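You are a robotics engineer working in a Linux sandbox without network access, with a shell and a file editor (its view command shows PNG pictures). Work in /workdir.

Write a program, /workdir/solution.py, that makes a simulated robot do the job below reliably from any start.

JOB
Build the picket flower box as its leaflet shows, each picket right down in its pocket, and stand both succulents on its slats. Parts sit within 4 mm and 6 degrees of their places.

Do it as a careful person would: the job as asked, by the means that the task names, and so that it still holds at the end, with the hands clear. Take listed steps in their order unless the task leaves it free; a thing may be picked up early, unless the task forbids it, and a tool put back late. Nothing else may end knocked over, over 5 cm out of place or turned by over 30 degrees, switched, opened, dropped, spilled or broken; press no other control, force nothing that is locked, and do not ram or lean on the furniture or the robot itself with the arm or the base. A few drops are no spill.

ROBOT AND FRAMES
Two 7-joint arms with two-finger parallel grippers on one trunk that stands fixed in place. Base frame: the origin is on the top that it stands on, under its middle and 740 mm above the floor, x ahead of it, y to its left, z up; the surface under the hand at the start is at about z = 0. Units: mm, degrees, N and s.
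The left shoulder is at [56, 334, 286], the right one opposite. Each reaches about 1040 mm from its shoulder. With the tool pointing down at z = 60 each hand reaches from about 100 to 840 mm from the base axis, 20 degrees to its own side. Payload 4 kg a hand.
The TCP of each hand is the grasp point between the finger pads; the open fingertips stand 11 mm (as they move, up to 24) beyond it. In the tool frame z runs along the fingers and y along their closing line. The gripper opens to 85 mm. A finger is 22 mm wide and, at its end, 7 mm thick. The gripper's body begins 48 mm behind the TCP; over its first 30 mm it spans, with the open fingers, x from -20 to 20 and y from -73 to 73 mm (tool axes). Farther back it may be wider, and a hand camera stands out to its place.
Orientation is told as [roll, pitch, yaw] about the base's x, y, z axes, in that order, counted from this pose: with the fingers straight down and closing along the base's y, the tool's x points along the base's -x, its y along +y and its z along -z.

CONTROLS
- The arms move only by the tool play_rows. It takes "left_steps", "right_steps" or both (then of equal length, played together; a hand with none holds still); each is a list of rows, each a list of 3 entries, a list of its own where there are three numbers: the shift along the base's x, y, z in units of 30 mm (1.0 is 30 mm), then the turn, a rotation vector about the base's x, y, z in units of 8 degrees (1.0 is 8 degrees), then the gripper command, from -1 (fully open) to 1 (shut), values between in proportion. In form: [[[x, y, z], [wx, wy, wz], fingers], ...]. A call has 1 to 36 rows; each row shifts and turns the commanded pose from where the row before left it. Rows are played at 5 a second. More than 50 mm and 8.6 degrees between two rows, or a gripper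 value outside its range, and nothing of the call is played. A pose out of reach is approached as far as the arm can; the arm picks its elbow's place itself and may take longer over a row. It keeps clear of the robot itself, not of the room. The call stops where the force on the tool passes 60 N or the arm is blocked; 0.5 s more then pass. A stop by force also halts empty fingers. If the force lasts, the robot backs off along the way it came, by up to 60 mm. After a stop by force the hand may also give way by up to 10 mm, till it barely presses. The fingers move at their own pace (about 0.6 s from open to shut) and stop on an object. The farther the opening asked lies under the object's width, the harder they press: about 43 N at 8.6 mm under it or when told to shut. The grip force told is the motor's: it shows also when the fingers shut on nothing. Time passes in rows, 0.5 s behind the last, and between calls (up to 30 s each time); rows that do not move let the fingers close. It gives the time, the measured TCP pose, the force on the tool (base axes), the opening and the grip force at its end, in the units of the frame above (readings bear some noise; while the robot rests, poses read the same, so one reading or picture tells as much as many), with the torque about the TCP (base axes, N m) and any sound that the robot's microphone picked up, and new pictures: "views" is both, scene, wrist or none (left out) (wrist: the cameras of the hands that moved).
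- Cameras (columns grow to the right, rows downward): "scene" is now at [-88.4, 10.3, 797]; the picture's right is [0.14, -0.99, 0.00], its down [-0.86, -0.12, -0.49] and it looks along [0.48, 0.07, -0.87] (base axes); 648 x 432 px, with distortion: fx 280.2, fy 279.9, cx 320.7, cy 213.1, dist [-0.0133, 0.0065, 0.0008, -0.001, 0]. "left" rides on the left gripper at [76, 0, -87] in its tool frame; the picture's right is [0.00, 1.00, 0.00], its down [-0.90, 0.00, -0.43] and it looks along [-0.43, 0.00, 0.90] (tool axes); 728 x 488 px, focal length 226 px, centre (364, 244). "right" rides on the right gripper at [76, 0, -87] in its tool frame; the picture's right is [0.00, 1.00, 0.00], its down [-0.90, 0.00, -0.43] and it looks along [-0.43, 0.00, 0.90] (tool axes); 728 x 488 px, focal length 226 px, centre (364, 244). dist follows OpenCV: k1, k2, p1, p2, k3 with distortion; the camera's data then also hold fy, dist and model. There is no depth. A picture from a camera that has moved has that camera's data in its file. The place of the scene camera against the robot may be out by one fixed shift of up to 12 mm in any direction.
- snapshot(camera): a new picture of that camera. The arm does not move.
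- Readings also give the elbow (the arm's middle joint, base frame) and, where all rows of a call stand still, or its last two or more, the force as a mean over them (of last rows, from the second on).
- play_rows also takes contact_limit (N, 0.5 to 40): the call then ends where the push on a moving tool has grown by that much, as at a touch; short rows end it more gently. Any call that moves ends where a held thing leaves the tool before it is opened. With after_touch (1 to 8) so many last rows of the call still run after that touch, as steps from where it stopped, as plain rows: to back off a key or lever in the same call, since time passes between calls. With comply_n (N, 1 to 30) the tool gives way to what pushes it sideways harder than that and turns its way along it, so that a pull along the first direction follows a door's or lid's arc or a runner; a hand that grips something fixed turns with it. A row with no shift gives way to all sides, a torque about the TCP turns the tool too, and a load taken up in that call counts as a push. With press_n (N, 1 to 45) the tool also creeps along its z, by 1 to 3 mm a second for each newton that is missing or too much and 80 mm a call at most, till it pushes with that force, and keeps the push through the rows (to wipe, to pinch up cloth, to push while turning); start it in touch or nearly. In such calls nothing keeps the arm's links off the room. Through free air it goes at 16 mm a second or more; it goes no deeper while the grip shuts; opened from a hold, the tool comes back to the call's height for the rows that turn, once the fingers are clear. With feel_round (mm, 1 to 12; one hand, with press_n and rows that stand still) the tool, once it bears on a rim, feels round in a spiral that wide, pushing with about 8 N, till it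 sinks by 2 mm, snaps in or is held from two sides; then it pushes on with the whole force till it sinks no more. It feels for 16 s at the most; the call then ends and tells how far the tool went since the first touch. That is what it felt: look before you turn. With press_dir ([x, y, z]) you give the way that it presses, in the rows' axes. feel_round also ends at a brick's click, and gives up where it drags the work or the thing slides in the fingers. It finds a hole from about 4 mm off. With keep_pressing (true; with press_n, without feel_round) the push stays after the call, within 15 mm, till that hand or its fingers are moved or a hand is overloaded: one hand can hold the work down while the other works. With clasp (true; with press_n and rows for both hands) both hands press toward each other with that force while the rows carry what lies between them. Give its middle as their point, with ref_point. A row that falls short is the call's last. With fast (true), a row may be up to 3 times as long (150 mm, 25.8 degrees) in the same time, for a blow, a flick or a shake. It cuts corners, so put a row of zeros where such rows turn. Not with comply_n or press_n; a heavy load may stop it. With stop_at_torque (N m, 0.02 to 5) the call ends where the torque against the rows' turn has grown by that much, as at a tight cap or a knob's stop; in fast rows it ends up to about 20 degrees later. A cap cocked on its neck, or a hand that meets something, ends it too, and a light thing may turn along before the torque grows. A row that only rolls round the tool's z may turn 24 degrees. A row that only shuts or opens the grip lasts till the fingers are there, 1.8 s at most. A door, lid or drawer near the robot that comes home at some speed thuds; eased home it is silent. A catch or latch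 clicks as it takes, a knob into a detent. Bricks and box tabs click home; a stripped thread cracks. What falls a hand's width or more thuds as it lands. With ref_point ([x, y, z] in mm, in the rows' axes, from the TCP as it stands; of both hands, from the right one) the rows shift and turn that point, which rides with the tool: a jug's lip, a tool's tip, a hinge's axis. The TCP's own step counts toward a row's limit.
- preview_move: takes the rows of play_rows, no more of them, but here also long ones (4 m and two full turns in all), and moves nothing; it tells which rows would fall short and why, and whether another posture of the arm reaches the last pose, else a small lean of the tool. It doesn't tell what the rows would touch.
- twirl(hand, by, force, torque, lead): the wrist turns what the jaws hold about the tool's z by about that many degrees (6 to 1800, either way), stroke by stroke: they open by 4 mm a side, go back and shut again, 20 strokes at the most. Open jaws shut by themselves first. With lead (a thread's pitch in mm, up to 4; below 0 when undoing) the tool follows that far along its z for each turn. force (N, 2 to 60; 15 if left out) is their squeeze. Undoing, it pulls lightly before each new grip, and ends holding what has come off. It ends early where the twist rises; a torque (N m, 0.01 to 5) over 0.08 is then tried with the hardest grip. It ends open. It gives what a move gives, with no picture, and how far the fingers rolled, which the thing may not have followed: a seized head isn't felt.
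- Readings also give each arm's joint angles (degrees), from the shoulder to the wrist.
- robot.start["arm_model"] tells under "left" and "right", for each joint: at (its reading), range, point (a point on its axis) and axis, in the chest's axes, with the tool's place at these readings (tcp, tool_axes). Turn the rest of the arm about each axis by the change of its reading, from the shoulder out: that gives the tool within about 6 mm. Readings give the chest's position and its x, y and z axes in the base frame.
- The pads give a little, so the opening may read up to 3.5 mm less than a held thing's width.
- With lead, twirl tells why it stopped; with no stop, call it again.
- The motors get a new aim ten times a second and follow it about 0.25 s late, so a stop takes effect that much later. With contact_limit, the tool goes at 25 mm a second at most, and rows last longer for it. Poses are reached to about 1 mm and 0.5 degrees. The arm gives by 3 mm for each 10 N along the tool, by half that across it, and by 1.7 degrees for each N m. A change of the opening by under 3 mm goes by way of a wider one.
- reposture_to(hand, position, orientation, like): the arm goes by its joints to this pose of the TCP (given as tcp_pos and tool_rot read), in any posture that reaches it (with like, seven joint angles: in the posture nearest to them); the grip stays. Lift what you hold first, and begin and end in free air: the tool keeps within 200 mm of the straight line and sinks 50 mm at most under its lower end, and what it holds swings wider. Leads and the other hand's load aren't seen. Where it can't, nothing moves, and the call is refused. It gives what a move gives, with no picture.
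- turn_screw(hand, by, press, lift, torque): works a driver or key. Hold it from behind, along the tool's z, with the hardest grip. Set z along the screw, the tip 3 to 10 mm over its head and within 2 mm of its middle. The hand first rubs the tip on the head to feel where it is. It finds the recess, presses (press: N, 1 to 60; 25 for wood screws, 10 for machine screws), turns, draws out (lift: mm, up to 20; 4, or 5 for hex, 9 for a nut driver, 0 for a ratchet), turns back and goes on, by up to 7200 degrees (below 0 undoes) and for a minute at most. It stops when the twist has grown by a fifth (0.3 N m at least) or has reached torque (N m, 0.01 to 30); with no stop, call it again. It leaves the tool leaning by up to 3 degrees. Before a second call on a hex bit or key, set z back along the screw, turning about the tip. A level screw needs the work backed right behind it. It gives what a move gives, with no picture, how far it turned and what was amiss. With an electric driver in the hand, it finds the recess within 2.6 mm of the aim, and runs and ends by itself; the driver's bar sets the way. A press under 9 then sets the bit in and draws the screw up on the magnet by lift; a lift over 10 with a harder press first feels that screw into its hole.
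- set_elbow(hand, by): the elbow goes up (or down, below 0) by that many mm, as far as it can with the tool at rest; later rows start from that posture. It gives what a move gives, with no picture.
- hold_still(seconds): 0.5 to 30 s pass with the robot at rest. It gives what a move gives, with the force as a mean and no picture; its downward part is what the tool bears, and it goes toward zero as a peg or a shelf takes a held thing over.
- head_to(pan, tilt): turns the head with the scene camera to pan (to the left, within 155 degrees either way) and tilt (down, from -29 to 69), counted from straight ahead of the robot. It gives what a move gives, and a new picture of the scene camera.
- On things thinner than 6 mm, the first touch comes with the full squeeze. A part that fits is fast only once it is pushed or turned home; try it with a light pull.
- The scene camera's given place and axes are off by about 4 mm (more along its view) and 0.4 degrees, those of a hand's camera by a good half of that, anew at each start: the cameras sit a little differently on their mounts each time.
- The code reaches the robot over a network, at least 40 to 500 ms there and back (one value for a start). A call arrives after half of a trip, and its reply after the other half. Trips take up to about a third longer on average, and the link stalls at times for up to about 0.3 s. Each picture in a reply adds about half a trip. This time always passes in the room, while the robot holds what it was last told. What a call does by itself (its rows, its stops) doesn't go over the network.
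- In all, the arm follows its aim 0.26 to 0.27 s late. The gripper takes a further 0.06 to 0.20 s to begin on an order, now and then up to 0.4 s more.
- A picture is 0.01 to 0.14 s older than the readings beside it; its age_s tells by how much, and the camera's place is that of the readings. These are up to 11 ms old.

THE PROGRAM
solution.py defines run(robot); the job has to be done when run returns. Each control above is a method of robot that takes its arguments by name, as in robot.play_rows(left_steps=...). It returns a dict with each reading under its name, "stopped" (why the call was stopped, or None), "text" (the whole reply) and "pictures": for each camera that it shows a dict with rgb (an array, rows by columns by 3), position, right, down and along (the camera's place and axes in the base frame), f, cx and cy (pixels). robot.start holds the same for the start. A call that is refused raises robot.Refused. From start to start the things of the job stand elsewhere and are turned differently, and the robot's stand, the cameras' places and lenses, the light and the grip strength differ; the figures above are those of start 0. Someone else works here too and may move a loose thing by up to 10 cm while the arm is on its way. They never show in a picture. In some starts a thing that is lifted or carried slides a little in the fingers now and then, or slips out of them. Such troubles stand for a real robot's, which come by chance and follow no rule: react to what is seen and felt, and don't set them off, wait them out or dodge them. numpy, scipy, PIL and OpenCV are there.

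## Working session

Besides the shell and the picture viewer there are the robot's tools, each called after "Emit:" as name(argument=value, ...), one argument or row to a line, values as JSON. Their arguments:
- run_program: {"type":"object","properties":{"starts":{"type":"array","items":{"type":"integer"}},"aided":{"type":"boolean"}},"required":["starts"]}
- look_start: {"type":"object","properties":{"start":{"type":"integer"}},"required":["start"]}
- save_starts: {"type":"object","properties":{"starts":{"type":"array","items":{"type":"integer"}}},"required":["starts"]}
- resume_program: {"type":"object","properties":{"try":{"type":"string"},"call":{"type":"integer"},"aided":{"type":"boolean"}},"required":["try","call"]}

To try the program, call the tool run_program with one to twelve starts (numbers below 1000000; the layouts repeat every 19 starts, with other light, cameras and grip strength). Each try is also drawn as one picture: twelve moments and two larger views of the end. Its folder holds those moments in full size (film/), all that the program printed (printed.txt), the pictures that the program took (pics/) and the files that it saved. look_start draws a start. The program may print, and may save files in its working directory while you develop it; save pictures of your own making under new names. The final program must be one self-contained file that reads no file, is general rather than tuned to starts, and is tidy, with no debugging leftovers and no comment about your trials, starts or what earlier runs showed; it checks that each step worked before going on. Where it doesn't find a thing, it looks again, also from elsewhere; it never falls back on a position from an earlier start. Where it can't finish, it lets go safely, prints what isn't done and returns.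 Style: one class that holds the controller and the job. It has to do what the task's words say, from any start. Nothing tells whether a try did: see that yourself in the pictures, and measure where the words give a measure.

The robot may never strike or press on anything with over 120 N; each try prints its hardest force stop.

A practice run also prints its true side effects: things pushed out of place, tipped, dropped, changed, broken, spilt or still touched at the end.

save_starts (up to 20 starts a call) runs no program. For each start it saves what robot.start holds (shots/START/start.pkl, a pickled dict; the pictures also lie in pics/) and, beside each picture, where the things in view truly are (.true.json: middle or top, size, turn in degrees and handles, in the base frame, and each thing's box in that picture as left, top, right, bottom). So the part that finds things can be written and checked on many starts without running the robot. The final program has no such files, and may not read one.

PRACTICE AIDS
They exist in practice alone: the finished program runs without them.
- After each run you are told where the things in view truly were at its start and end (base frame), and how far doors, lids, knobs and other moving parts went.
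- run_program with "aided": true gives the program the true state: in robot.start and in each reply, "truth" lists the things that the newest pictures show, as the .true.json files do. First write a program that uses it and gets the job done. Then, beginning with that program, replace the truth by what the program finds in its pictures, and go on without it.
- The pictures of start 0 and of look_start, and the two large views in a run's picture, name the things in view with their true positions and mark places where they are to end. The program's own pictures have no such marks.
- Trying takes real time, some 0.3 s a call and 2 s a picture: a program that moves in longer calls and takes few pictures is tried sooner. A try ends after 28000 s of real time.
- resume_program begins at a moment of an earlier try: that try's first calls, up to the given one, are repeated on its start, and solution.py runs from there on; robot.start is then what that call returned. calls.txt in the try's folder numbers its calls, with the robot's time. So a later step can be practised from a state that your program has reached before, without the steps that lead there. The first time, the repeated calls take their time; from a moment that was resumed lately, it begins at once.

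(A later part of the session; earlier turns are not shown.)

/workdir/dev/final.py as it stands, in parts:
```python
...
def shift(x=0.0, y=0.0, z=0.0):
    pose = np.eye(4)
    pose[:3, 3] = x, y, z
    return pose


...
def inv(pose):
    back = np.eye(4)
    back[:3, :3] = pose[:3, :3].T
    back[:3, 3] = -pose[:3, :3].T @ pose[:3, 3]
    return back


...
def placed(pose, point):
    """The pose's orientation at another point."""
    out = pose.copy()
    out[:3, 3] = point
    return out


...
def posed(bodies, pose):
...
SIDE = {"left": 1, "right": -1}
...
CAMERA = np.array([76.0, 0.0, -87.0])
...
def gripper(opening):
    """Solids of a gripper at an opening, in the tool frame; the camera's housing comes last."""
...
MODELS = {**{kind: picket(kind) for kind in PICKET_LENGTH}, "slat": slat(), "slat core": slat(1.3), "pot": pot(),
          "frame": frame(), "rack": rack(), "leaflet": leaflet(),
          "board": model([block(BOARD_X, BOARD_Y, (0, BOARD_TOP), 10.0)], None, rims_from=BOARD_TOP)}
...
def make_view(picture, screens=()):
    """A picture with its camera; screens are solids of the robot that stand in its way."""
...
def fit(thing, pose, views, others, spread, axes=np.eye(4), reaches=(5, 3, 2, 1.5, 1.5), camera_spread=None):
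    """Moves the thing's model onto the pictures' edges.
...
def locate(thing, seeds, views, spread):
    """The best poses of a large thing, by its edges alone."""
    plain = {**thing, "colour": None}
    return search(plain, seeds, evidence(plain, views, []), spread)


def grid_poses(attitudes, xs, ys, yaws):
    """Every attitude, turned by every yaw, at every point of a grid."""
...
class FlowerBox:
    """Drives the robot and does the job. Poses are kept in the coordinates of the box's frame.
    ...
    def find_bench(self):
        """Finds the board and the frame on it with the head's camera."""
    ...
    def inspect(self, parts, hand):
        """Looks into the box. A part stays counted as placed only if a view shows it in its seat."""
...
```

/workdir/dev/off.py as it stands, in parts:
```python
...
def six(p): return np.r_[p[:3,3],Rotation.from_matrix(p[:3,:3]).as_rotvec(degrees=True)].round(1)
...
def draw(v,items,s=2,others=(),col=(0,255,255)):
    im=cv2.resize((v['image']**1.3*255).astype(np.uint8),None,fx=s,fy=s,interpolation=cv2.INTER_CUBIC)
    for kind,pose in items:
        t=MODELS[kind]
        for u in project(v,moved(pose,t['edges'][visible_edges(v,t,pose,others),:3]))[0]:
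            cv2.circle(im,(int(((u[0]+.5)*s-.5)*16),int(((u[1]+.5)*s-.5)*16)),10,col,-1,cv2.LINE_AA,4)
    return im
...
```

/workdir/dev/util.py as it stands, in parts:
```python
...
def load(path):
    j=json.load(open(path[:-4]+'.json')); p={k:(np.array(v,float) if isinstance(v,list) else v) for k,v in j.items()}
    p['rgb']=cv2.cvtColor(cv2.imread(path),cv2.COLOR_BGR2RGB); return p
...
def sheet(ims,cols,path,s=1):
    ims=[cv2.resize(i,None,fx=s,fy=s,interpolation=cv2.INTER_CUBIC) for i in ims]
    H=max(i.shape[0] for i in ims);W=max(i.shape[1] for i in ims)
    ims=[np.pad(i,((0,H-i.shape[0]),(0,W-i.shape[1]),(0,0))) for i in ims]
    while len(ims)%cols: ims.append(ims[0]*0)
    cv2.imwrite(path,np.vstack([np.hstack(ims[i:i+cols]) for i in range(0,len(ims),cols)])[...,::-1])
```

View /workdir/dev/m.png

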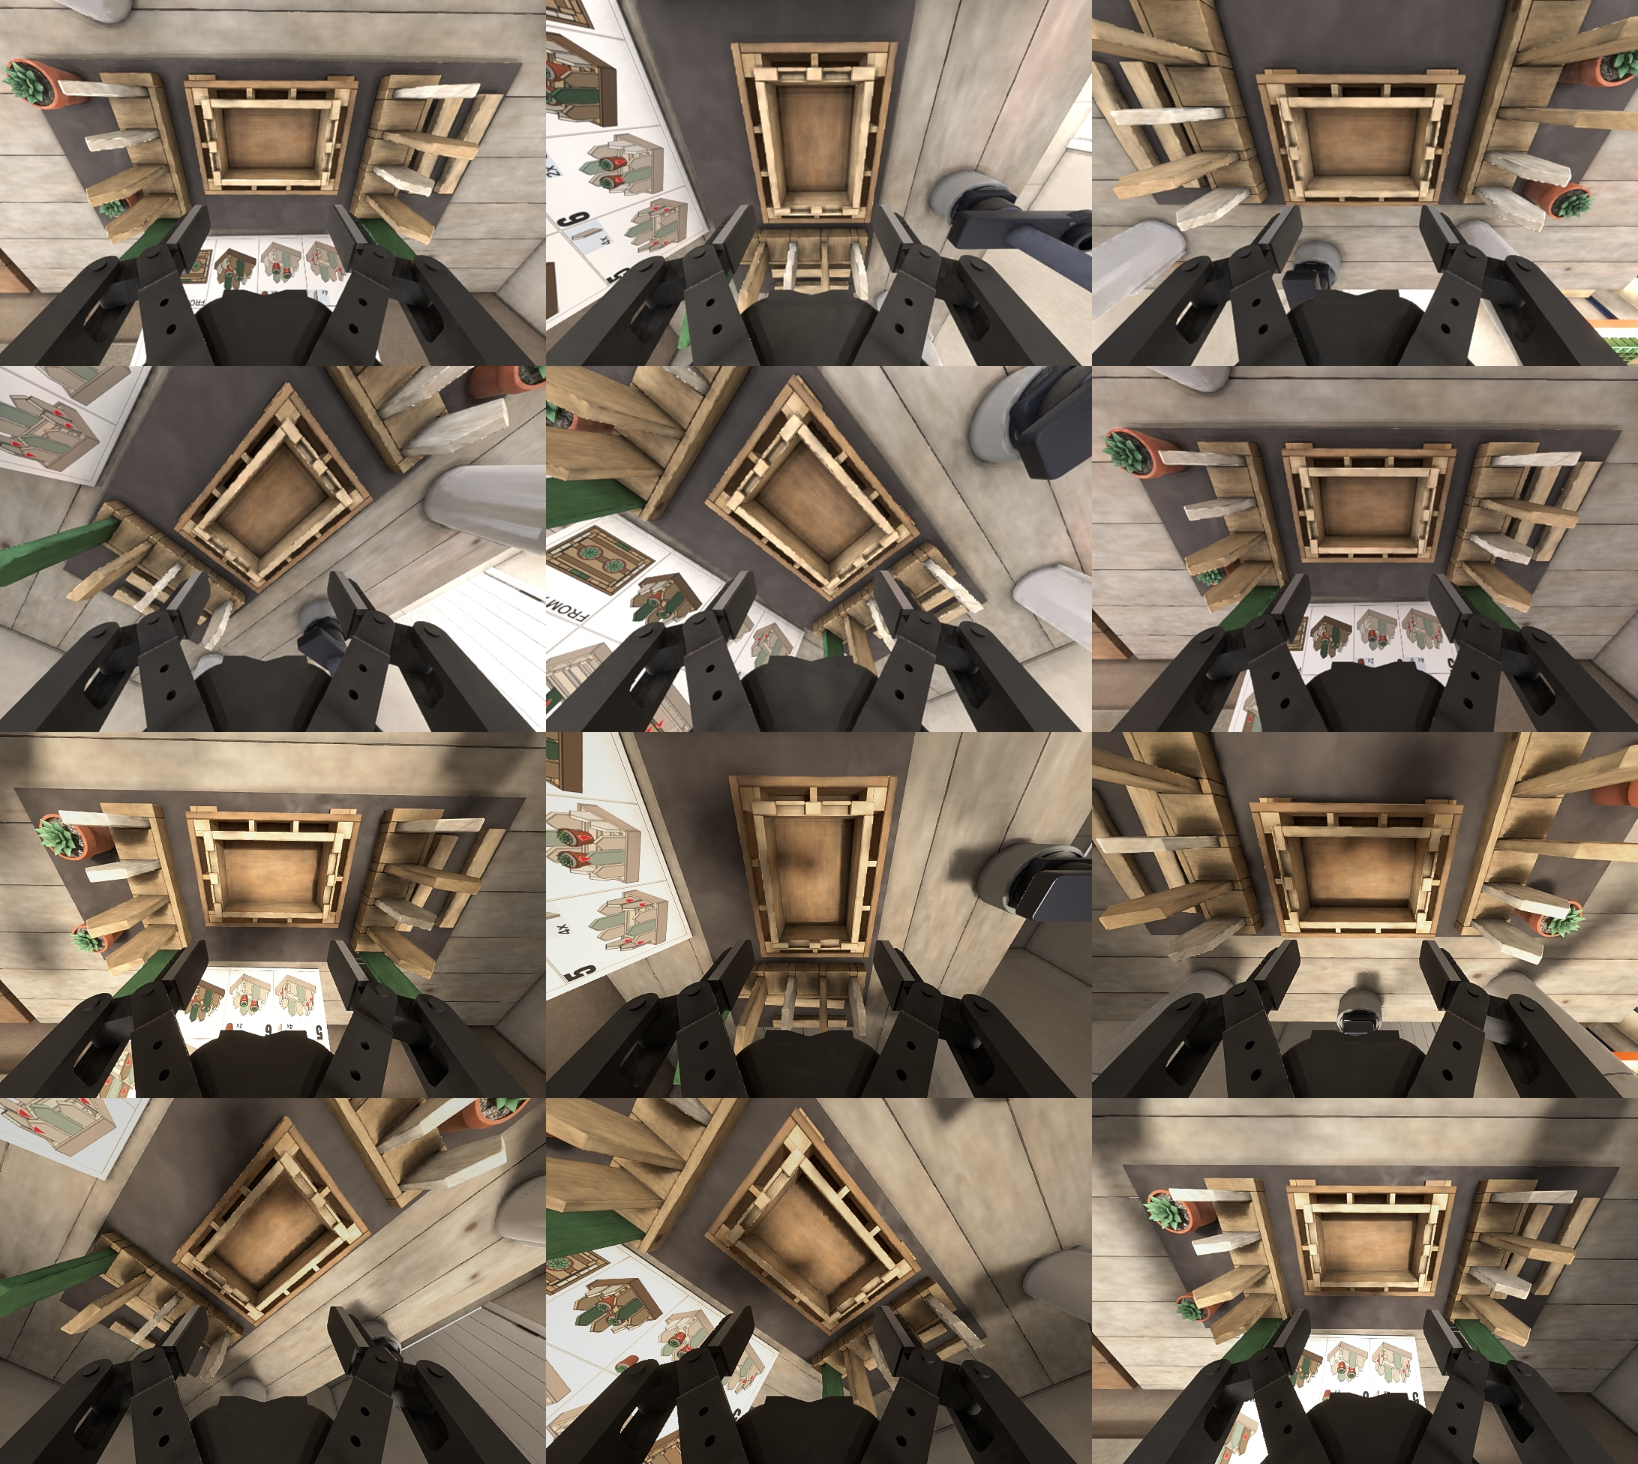

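```bash
cd /workdir; cat > dev/cal.py <<'E'
exec(open('/workdir/dev/off.py').read())
import glob
CAM=shift(*CAMERA); CAM[:3,:3]=Rotation.from_matrix(np.array([[0,1,0],[-.9,0,-.43],[-.43,0,.9]]).T).as_matrix()
class R:
    class Refused(Exception): pass
    start={}
    def __init__(s,p): s.p=p
    def head_to(s,**k): return {}
    def snapshot(s,camera): return {'pictures':{camera:s.p}}
def calviews(run):
    fs=sorted(glob.glob(f'/workdir/runs/{run}/pics/*.png'))
    sc=[f for f in fs if 'scene' in f]
    j=FlowerBox(R(load(sc[2]))); j.find_bench()
    out={}
    for hand in SIDE:
        vs=[]
        for f in [f for f in fs if hand in f][1:6]:
            p=load(f); v=make_view(p); v['pose']=inv(j.site[hand])@v['given']
            tool=v['pose']@inv(CAM)
            if np.hypot(*tool[:2,3])>40: break
            v['screens']=posed(gripper(85)[:-3],tool); vs.append(v)
        out[hand]=vs
    return j,out
if __name__=='__main__':
  for run in sys.argv[1:]:
    j,out=calviews(run); print(run,six(j.site['scene']))
    frame=MODELS['frame']
    seeds = grid_poses([np.eye(4)], np.arange(-36, 37, 3), np.arange(-36, 37, 3), np.arange(-4, 5, 2))
    for hand,views in out.items():
        for n in range(3,len(views)+1):
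            fits=[]
            for pose in locate(frame, seeds, views[:n], (1.5, 1.5, 0, 0, 0, 1)):
                copies = [dict(view) for view in views[:n]]
                fits.append((*fit(frame, pose, copies, [], (5, 5, 0, 0, 0, 2), reaches=(5, 4, 3, 2, 1.5, 1.5),camera_spread=(2, 2, 4, 0.3, 0.3, 0.3)), copies))
            pose, support, _, fitted = max(fits, key=lambda result: result[1])
            print(' ',hand,n,six(j.site[hand]@pose),'%.2f'%support,'mount',six(inv(fitted[0]["given"]) @ j.site[hand] @ fitted[0]["pose"]),np.round([f[1] for f in fits],2),flush=True)
            if hand=='left' and n==5: sheet([draw(v,[('frame',pose)],2)[:700,300:1150] for v in fitted],3,f'/workdir/dev/m_{run}.png')
E
python dev/cal.py 019_start72 019_start74 019_start70 019_start60 019_start75
```

```text
019_start72 [ 264.2 -101.7   -4.5    0.     0.     0.1]
  left 3 [ 269.6 -103.8    0.     0.     0.     0. ] 0.81 mount [-2.3 -0.5 -2.5 -0.1  0.3  0.2] [0.81 0.81 0.8  0.8  0.75 0.75 0.75 0.75]
  left 4 [ 267.  -100.8    0.     0.     0.     0.1] 0.76 mount [-1.   2.4 -1.1 -0.   0.6  0.3] [0.69 0.66 0.68 0.7  0.76 0.7  0.69 0.76]
  left 5 [ 269.5 -103.7    0.     0.     0.     0.1] 0.65 mount [-1.8 -0.1 -2.4 -0.1  0.2  0.1] [0.64 0.65 0.62 0.63 0.63 0.63 0.63 0.63]
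  right 3 [ 265.  -100.8    0.     0.     0.     0.1] 0.94 mount [-2.4  1.6 -0.  -0.1 -0.1  0. ] [0.94 0.94 0.8  0.78 0.79 0.8  0.94 0.94]
019_start74 [312.9  -4.2  -7.2   0.    0.    0.2]
  left 3 [319.5  -3.7   0.    0.    0.   -0.4] 0.81 mount [-0.6 -2.1 -0.4 -0.1  0.1  0.1] [0.81 0.81 0.8  0.8  0.8  0.8  0.81 0.81]
  left 4 [319.4  -3.6   0.    0.    0.   -0.4] 0.74 mount [-0.5 -2.  -0.3 -0.1  0.1  0.1] [0.73 0.73 0.73 0.73 0.74 0.74 0.74 0.74]
  left 5 [319.4  -3.7   0.    0.    0.   -0.4] 0.67 mount [-0.1 -2.3 -0.4 -0.2  0.   0. ] [0.67 0.67 0.67 0.67 0.65 0.65 0.66 0.65]
  right 3 [314.8  -0.3   0.    0.    0.   -0.2] 0.97 mount [-1.6 -1.5 -5.5 -0.1  0.   0.1] [0.97 0.97 0.97 0.97 0.97 0.94 0.89 0.87]
019_start70 [254.2   2.8  -1.8   0.    0.   -0.3]
  left 3 [265.4   0.4   0.    0.    0.   -0.4] 0.91 mount [-2.3 -0.9 -1.1  0.   0.   0.1] [0.91 0.91 0.91 0.91 0.91 0.91 0.91 0.91]
  right 3 [264.6  -0.7   0.    0.    0.   -0.1] 0.95 mount [ 1.3  0.4 -1.2  0.1 -0.2 -0.1] [0.95 0.95 0.95 0.95 0.95 0.95 0.95 0.95]
019_start60 [276.5   5.2  -9.9   0.    0.    0.1]
  left 3 [264.8  -0.2   0.    0.    0.   -0.1] 0.94 mount [ 1.5  0.6 -1.   0.3  0.2  0.1] [0.94 0.94 0.94 0.94 0.94 0.94 0.94 0.94]
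  right 3 [265.9   0.9   0.    0.    0.   -0.1] 0.96 mount [-1.4  1.5  2.   0.1  0.   0. ] [0.96 0.96 0.96 0.96 0.96 0.96 0.96 0.96]
019_start75 [312.8   2.7  -2.4   0.    0.    0.2]
  left 3 [320.5  -4.1   0.    0.    0.    0.1] 0.82 mount [-0.5 -0.7 -0.6  0.2 -0.1 -0. ] [0.82 0.82 0.82 0.8  0.8  0.82 0.8  0.8 ]
  left 4 [317.1  -0.4   0.    0.    0.    0.1] 0.89 mount [1.8 2.9 1.2 0.3 0.2 0.1] [0.72 0.75 0.73 0.71 0.89 0.89 0.74 0.74]
  right 3 [314.1  -0.2   0.    0.    0.    0.1] 0.94 mount [ 0.9  1.5  4.  -0.1 -0.2 -0. ] [0.94 0.94 0.94 0.94 0.94 0.94 0.94 0.94]
```

View /workdir/dev/m_019_start74.png

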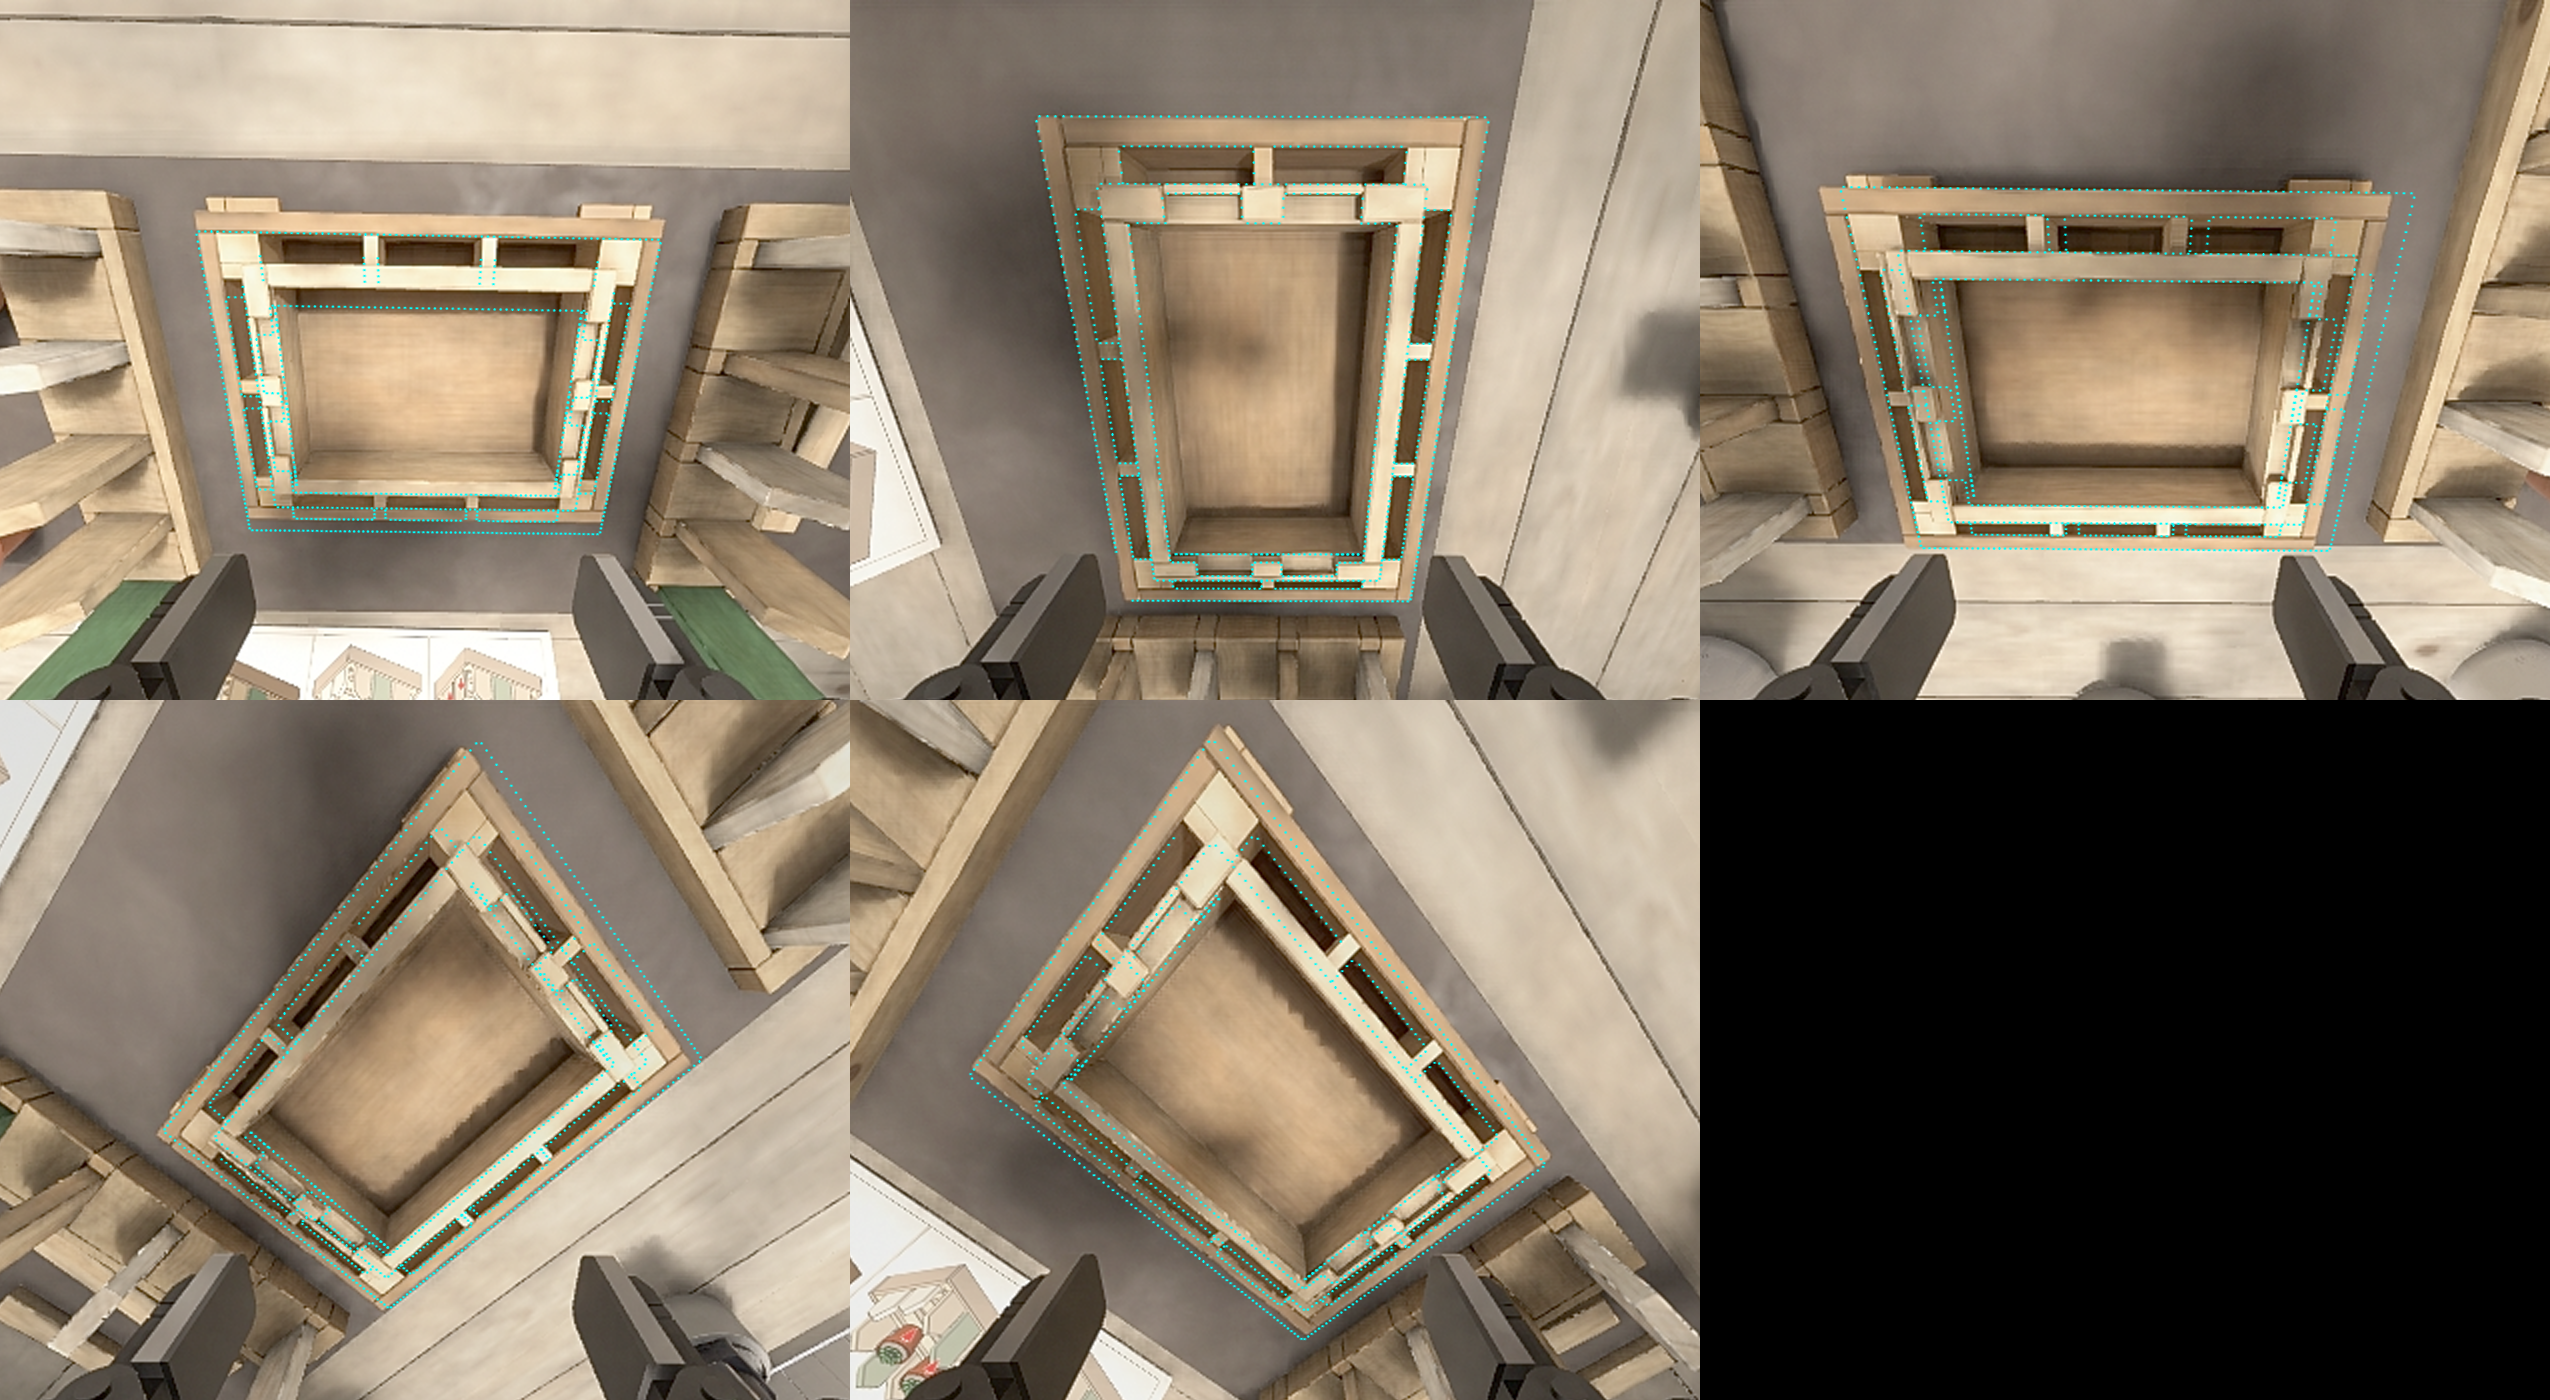

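```bash
cd /workdir; cat > dev/cal2.py <<'E'
__name__='x'
exec(open('/workdir/dev/cal.py').read())
frame=MODELS['frame']
seeds = grid_poses([np.eye(4)], np.arange(-36, 37, 3), np.arange(-36, 37, 3), np.arange(-4, 5, 2))
for run in sys.argv[1:]:
    j,out=calviews(run); print(run,six(j.site['scene']))
    for hand,views in out.items():
        S=[]
        for v in views:
            fits=[fit(frame,p,[dict(v)],[],(4,4,4,0,0,2)) for p in locate(frame,seeds,[v],(1.5,1.5,2,0,0,1))]
            p,s,_=max(fits,key=lambda f:f[1]); S.append(p)
            print('   ',hand,six(j.site[hand]@p),np.round([f[1] for f in fits],2))
        for n in range(3,len(views)+1):
            A=np.vstack([np.c_[np.eye(3)[:,:2],-v['pose'][:3,:3]] for v in views[:n]])
            x=np.linalg.lstsq(A,np.concatenate([p[:3,3] for p in S[:n]]),rcond=None)[0]
            copies=[{**v,'pose':v['pose']@shift(*x[2:])} for v in views[:n]]
            pose,support,_=fit(frame,placed(S[0],(*x[:2],0)),copies,[],(5,5,0,0,0,2),reaches=(4,3,2,1.5,1.5),camera_spread=(2,2,4,.3,.3,.3))
            print(' ',hand,n,x[2:],six(j.site[hand]@pose),'%.2f'%support,'mount',six(inv(copies[0]["given"]) @ j.site[hand] @ copies[0]["pose"]),flush=True)
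E
python dev/cal2.py 019_start72 019_start74 019_start75 019_start70
```

```text
019_start72 [ 264.2 -101.7   -4.5    0.     0.     0.1]
    left [ 261.3 -103.2   -2.3    0.     0.     0.2] [0.97 0.97 0.97 0.97 0.97 0.97 0.97 0.97]
    left [ 268.5 -102.7   -2.2    0.     0.     0.1] [0.93 0.93 0.93 0.93 0.93 0.93 0.93 0.93]
    left [268.6 -95.7  -2.2   0.    0.    0.1] [0.92 0.92 0.92 0.92 0.92 0.92 0.92 0.92]
    left [270.3 -99.3  -2.2   0.    0.    0.1] [0.93 0.93 0.93 0.93 0.93 0.93 0.93 0.93]
    left [ 265.  -104.6   -2.3    0.     0.     0.1] [0.92 0.92 0.92 0.92 0.92 0.92 0.92 0.92]
  left 3 [ 3.67  4.16 -0.49] [265.  -99.3   0.    0.    0.    0.1] 0.94 mount [ 2.7  4.2 -0.5 -0.   0.2  0.1]
  left 4 [ 3.69  4.2  -0.47] [265.  -99.3   0.    0.    0.    0.1] 0.93 mount [ 2.8  4.  -0.5 -0.1  0.2  0.1]
  left 5 [ 3.71  4.21 -0.47] [265.  -99.3   0.    0.    0.    0.1] 0.93 mount [ 2.8  4.  -0.5 -0.1  0.2  0.1]
    right [263.2 -97.7  -0.8   0.    0.    0.2] [0.97 0.97 0.97 0.97 0.97 0.97 0.97 0.97]
    right [268.  -99.2  -0.7   0.    0.    0.2] [0.92 0.92 0.92 0.92 0.92 0.92 0.92 0.92]
    right [ 266.7 -103.8   -0.8    0.     0.     0.2] [0.94 0.94 0.94 0.94 0.94 0.94 0.94 0.94]
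  right 3 [-3.04  1.91  0.01] [ 265.  -100.8    0.     0.     0.     0.2] 0.94 mount [-2.7  1.7 -0.  -0.1 -0.1 -0. ]
019_start74 [312.9  -4.2  -7.2   0.    0.    0.2]
    left [312.   -3.4   0.1   0.    0.   -0.4] [0.98 0.98 0.98 0.98 0.98 0.98 0.98 0.98]
    left [319.3  -2.2   0.4   0.    0.   -0.4] [0.94 0.94 0.94 0.94 0.94 0.94 0.81 0.81]
    left [317.9   5.1   0.2   0.    0.   -0.4] [0.94 0.94 0.94 0.94 0.94 0.94 0.94 0.94]
    left [320.1   1.9   0.3   0.    0.   -0.4] [0.95 0.95 0.95 0.95 0.95 0.95 0.95 0.95]
    left [315.8  -4.1   0.3   0.    0.   -0.4] [0.97 0.97 0.97 0.97 0.97 0.97 0.97 0.97]
  left 3 [4.25 2.59 1.48] [315.    0.8   0.    0.    0.   -0.4] 0.96 mount [ 4.2  2.1  1.4 -0.1 -0.   0. ]
  left 4 [4.27 2.58 1.48] [315.    0.8   0.    0.    0.   -0.4] 0.96 mount [ 4.1  2.1  1.4 -0.1  0.  -0. ]
  left 5 [4.24 2.6  1.5 ] [315.    0.9   0.    0.    0.   -0.4] 0.96 mount [ 3.7  2.2  1.4 -0.1  0.1  0.1]
    right [318.1   1.1  -4.6   0.    0.   -0.1] [0.99 0.99 0.99 0.99 0.99 0.99 0.99 0.99]
    right [316.4  -3.5  -4.3   0.    0.   -0.2] [0.96 0.96 0.96 0.96 0.96 0.96 0.96 0.96]
    right [311.4  -1.7  -4.4   0.    0.   -0.2] [0.97 0.97 0.97 0.97 0.97 0.97 0.97 0.97]
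  right 3 [-1.44 -1.1  -5.42] [314.8  -0.3   0.    0.    0.   -0.2] 0.97 mount [-1.7 -1.5 -5.5 -0.1  0.   0.1]
019_start75 [312.8   2.7  -2.4   0.    0.    0.2]
    left [313.1  -3.3   0.2   0.    0.    0.1] [0.98 0.98 0.98 0.98 0.98 0.98 0.98 0.98]
    left [319.8  -2.4   0.    0.    0.    0.1] [0.92 0.92 0.92 0.92 0.92 0.92 0.92 0.92]
    left [318.8   3.8   0.    0.    0.    0. ] [0.93 0.93 0.94 0.93 0.93 0.94 0.93 0.93]
    left [320.5   1.1   0.1   0.    0.    0.1] [0.94 0.94 0.94 0.94 0.94 0.94 0.94 0.94]
  left 3 [3.6  2.52 1.31] [316.    0.3   0.    0.    0.    0.2] 0.94 mount [ 3.9  3.3  1.4  0.2 -0.  -0.1]
  left 4 [3.62 2.49 1.3 ] [316.    0.3   0.    0.    0.    0.2] 0.94 mount [ 3.9  3.5  1.4  0.2 -0.  -0.1]
    right [310.6   0.    2.9   0.    0.    0.1] [0.96 0.96 0.96 0.96 0.96 0.96 0.96 0.96]
    right [314.1   3.    2.9   0.    0.    0.2] [0.94 0.94 0.94 0.94 0.94 0.94 0.94 0.94]
    right [317.5  -0.1   2.9   0.    0.    0.1] [0.93 0.93 0.93 0.93 0.93 0.93 0.93 0.93]
  right 3 [-0.05  1.74  4.06] [314.1  -0.2   0.    0.    0.    0.1] 0.94 mount [ 0.9  1.6  4.  -0.  -0.2 -0. ]
019_start70 [254.2   2.8  -1.8   0.    0.   -0.3]
    left [266.9   2.4  -0.3   0.    0.   -0.3] [0.93 0.93 0.93 0.93 0.93 0.93 0.93 0.93]
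    left [263.2   2.   -0.7   0.    0.   -0.3] [0.94 0.94 0.94 0.94 0.94 0.94 0.94 0.94]
    left [264.1  -1.7  -0.6   0.    0.   -0.3] [0.88 0.88 0.88 0.88 0.88 0.88 0.88 0.88]
  left 3 [-2.14 -1.07 -1.08] [265.4   0.4   0.    0.    0.   -0.4] 0.91 mount [-2.5 -1.  -1.1  0.   0.1  0. ]
    right [265.1  -1.   -1.2   0.    0.   -0.1] [0.97 0.97 0.97 0.97 0.97 0.97 0.97 0.97]
    right [264.   -1.4  -0.8   0.    0.   -0.1] [0.96 0.96 0.96 0.96 0.96 0.96 0.96 0.96]
    right [264.1  -0.2  -1.3   0.    0.   -0. ] [0.94 0.94 0.94 0.94 0.94 0.94 0.94 0.94]
  right 3 [ 0.43 -0.06 -1.23] [264.6  -0.7   0.    0.    0.   -0.1] 0.95 mount [ 1.3  0.4 -1.2  0.1 -0.2 -0.1]
```

```bash
cd /workdir; cat dev/ed.py; python - <<'E'
import sys; sys.path.insert(0,'dev')
from ed import *
import inspect; print(inspect.signature(rep))
E
ls runs/019_start75/pics/*.png | xargs -n1 basename | tr '\n' ' '; echo; tail -5 runs/019_start75/calls.txt
```

```text
def rep(path,*pairs):
    s=open('/workdir/src/'+path).read()
    for a,b in zip(pairs[::2],pairs[1::2]):
        assert s.count(a)==1,(s.count(a),a)
        s=s.replace(a,b)
    open('/workdir/src/'+path,'w').write(s)
def cut(path,a,b,new):
    s=open('/workdir/src/'+path).read();i=s.index(a);k=s.index(b,i) if b else len(s)
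    open('/workdir/src/'+path,'w').write(s[:i]+new+s[k:])
(path, *pairs)
000_left.png 000_right.png 000_scene.png 001_scene.png 002_scene.png 009_scene.png 013_right.png 017_right.png 021_right.png 025_right.png 033_left.png 037_left.png 041_left.png 045_left.png 049_left.png 054_scene.png 060_right.png 070_right.png 086_right.png 092_left.png 101_left.png 112_left.png 124_left.png 128_left.png 140_left.png 156_left.png 162_right.png 169_right.png 187_right.png 190_right.png 198_right.png 220_right.png 224_right.png 232_right.png 247_right.png 254_left.png 262_left.png 280_left.png 283_left.png 292_left.png 310_left.png 313_left.png 320_left.png 335_left.png 343_right.png 350_right.png 369_right.png 372_right.png 380_right.png 397_right.png 404_left.png 411_left.png 426_left.png 431_right.png 439_right.png 447_right.png 450_right.png 457_right.png 467_right.png 472_right.png 475_right.png 480_right.png 484_right.png 488_right.png 491_right.png 502_right.png 507_right.png 513_left.png 531_right.png 534_right.png 537_right.png 540_right.png 544_right.png 552_right.png 557_right.png 560_right.png 563_right.png 566_right.png 569_right.png 573_right.png 576_right.png 579_right.png 582_right.png 585_right.png 588_right.png 592_right.png 595_right.png 598_right.png 601_right.png 604_right.png 607_right.png 610_right.png 615_right.png 618_right.png 621_right.png 624_right.png 627_right.png 630_right.png 633_right.png 636_right.png 640_right.png 643_right.png 646_right.png 650_right.png 653_right.png 656_right.png 659_right.png 662_right.png 665_right.png 669_right.png 672_right.png 675_right.png 678_right.png 682_right.png 685_right.png 689_right.png 692_right.png 695_right.png 698_right.png 701_right.png 704_right.png 707_right.png 711_right.png 714_right.png 717_right.png 721_right.png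 724_right.png 727_right.png 730_right.png 733_right.png 736_right.png 
675 1911.9 s play_rows
676 1912.0 s snapshot
677 1915.9 s play_rows
678 1920.5 s play_rows
679 1922.9 s reposture_to
```

View /workdir/runs/019_start75/film.png

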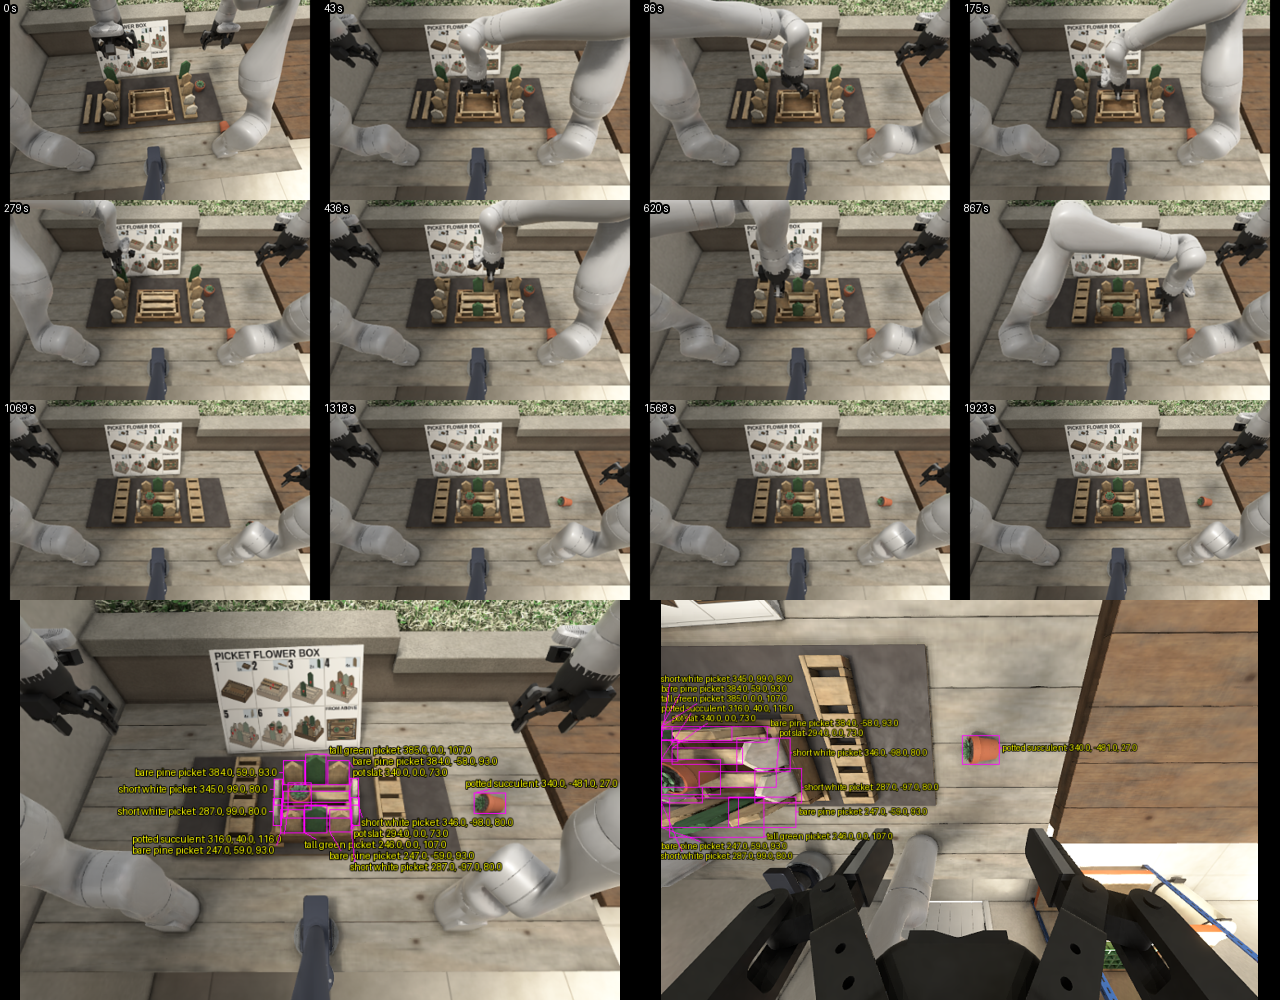

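```bash
cd /workdir; python - <<'E'
import cv2,numpy as np,glob,json
ns=[513,531,534,537,540,544,552,557,560,563,566,569,573,576,579,582,585,588,592,595]
ims=[]
for n in ns:
    f=glob.glob(f'runs/019_start75/pics/{n:03d}_*.png')[0]
    im=cv2.resize(cv2.imread(f),(437,293)); j=json.load(open(f[:-4]+'.json'))
    cv2.putText(im,f'{n} {np.round(j["position"])}',(4,16),0,.5,(0,255,255),2); ims.append(im)
cv2.imwrite('dev/m.png',np.vstack([np.hstack(ims[i:i+4]) for i in range(0,20,4)]))
E
awk '$1>=470 && $1<=540' runs/019_start75/calls.txt | grep -E 'snap|repos' | tr '\n' ';'
```

```text
479 1207.3 s snapshot;482 1212.9 s snapshot;485 1217.6 s snapshot;488 1222.5 s snapshot;491 1255.5 s snapshot;499 1275.9 s snapshot;504 1285.3 s snapshot;507 1296.2 s snapshot;510 1304.2 s snapshot;513 1310.0 s snapshot;516 1314.3 s snapshot;519 1318.5 s snapshot;522 1351.6 s snapshot;525 1359.5 s snapshot;528 1365.1 s snapshot;531 1369.5 s snapshot;534 1373.7 s snapshot;537 1406.0 s snapshot;540 1414.2 s snapshot;
```

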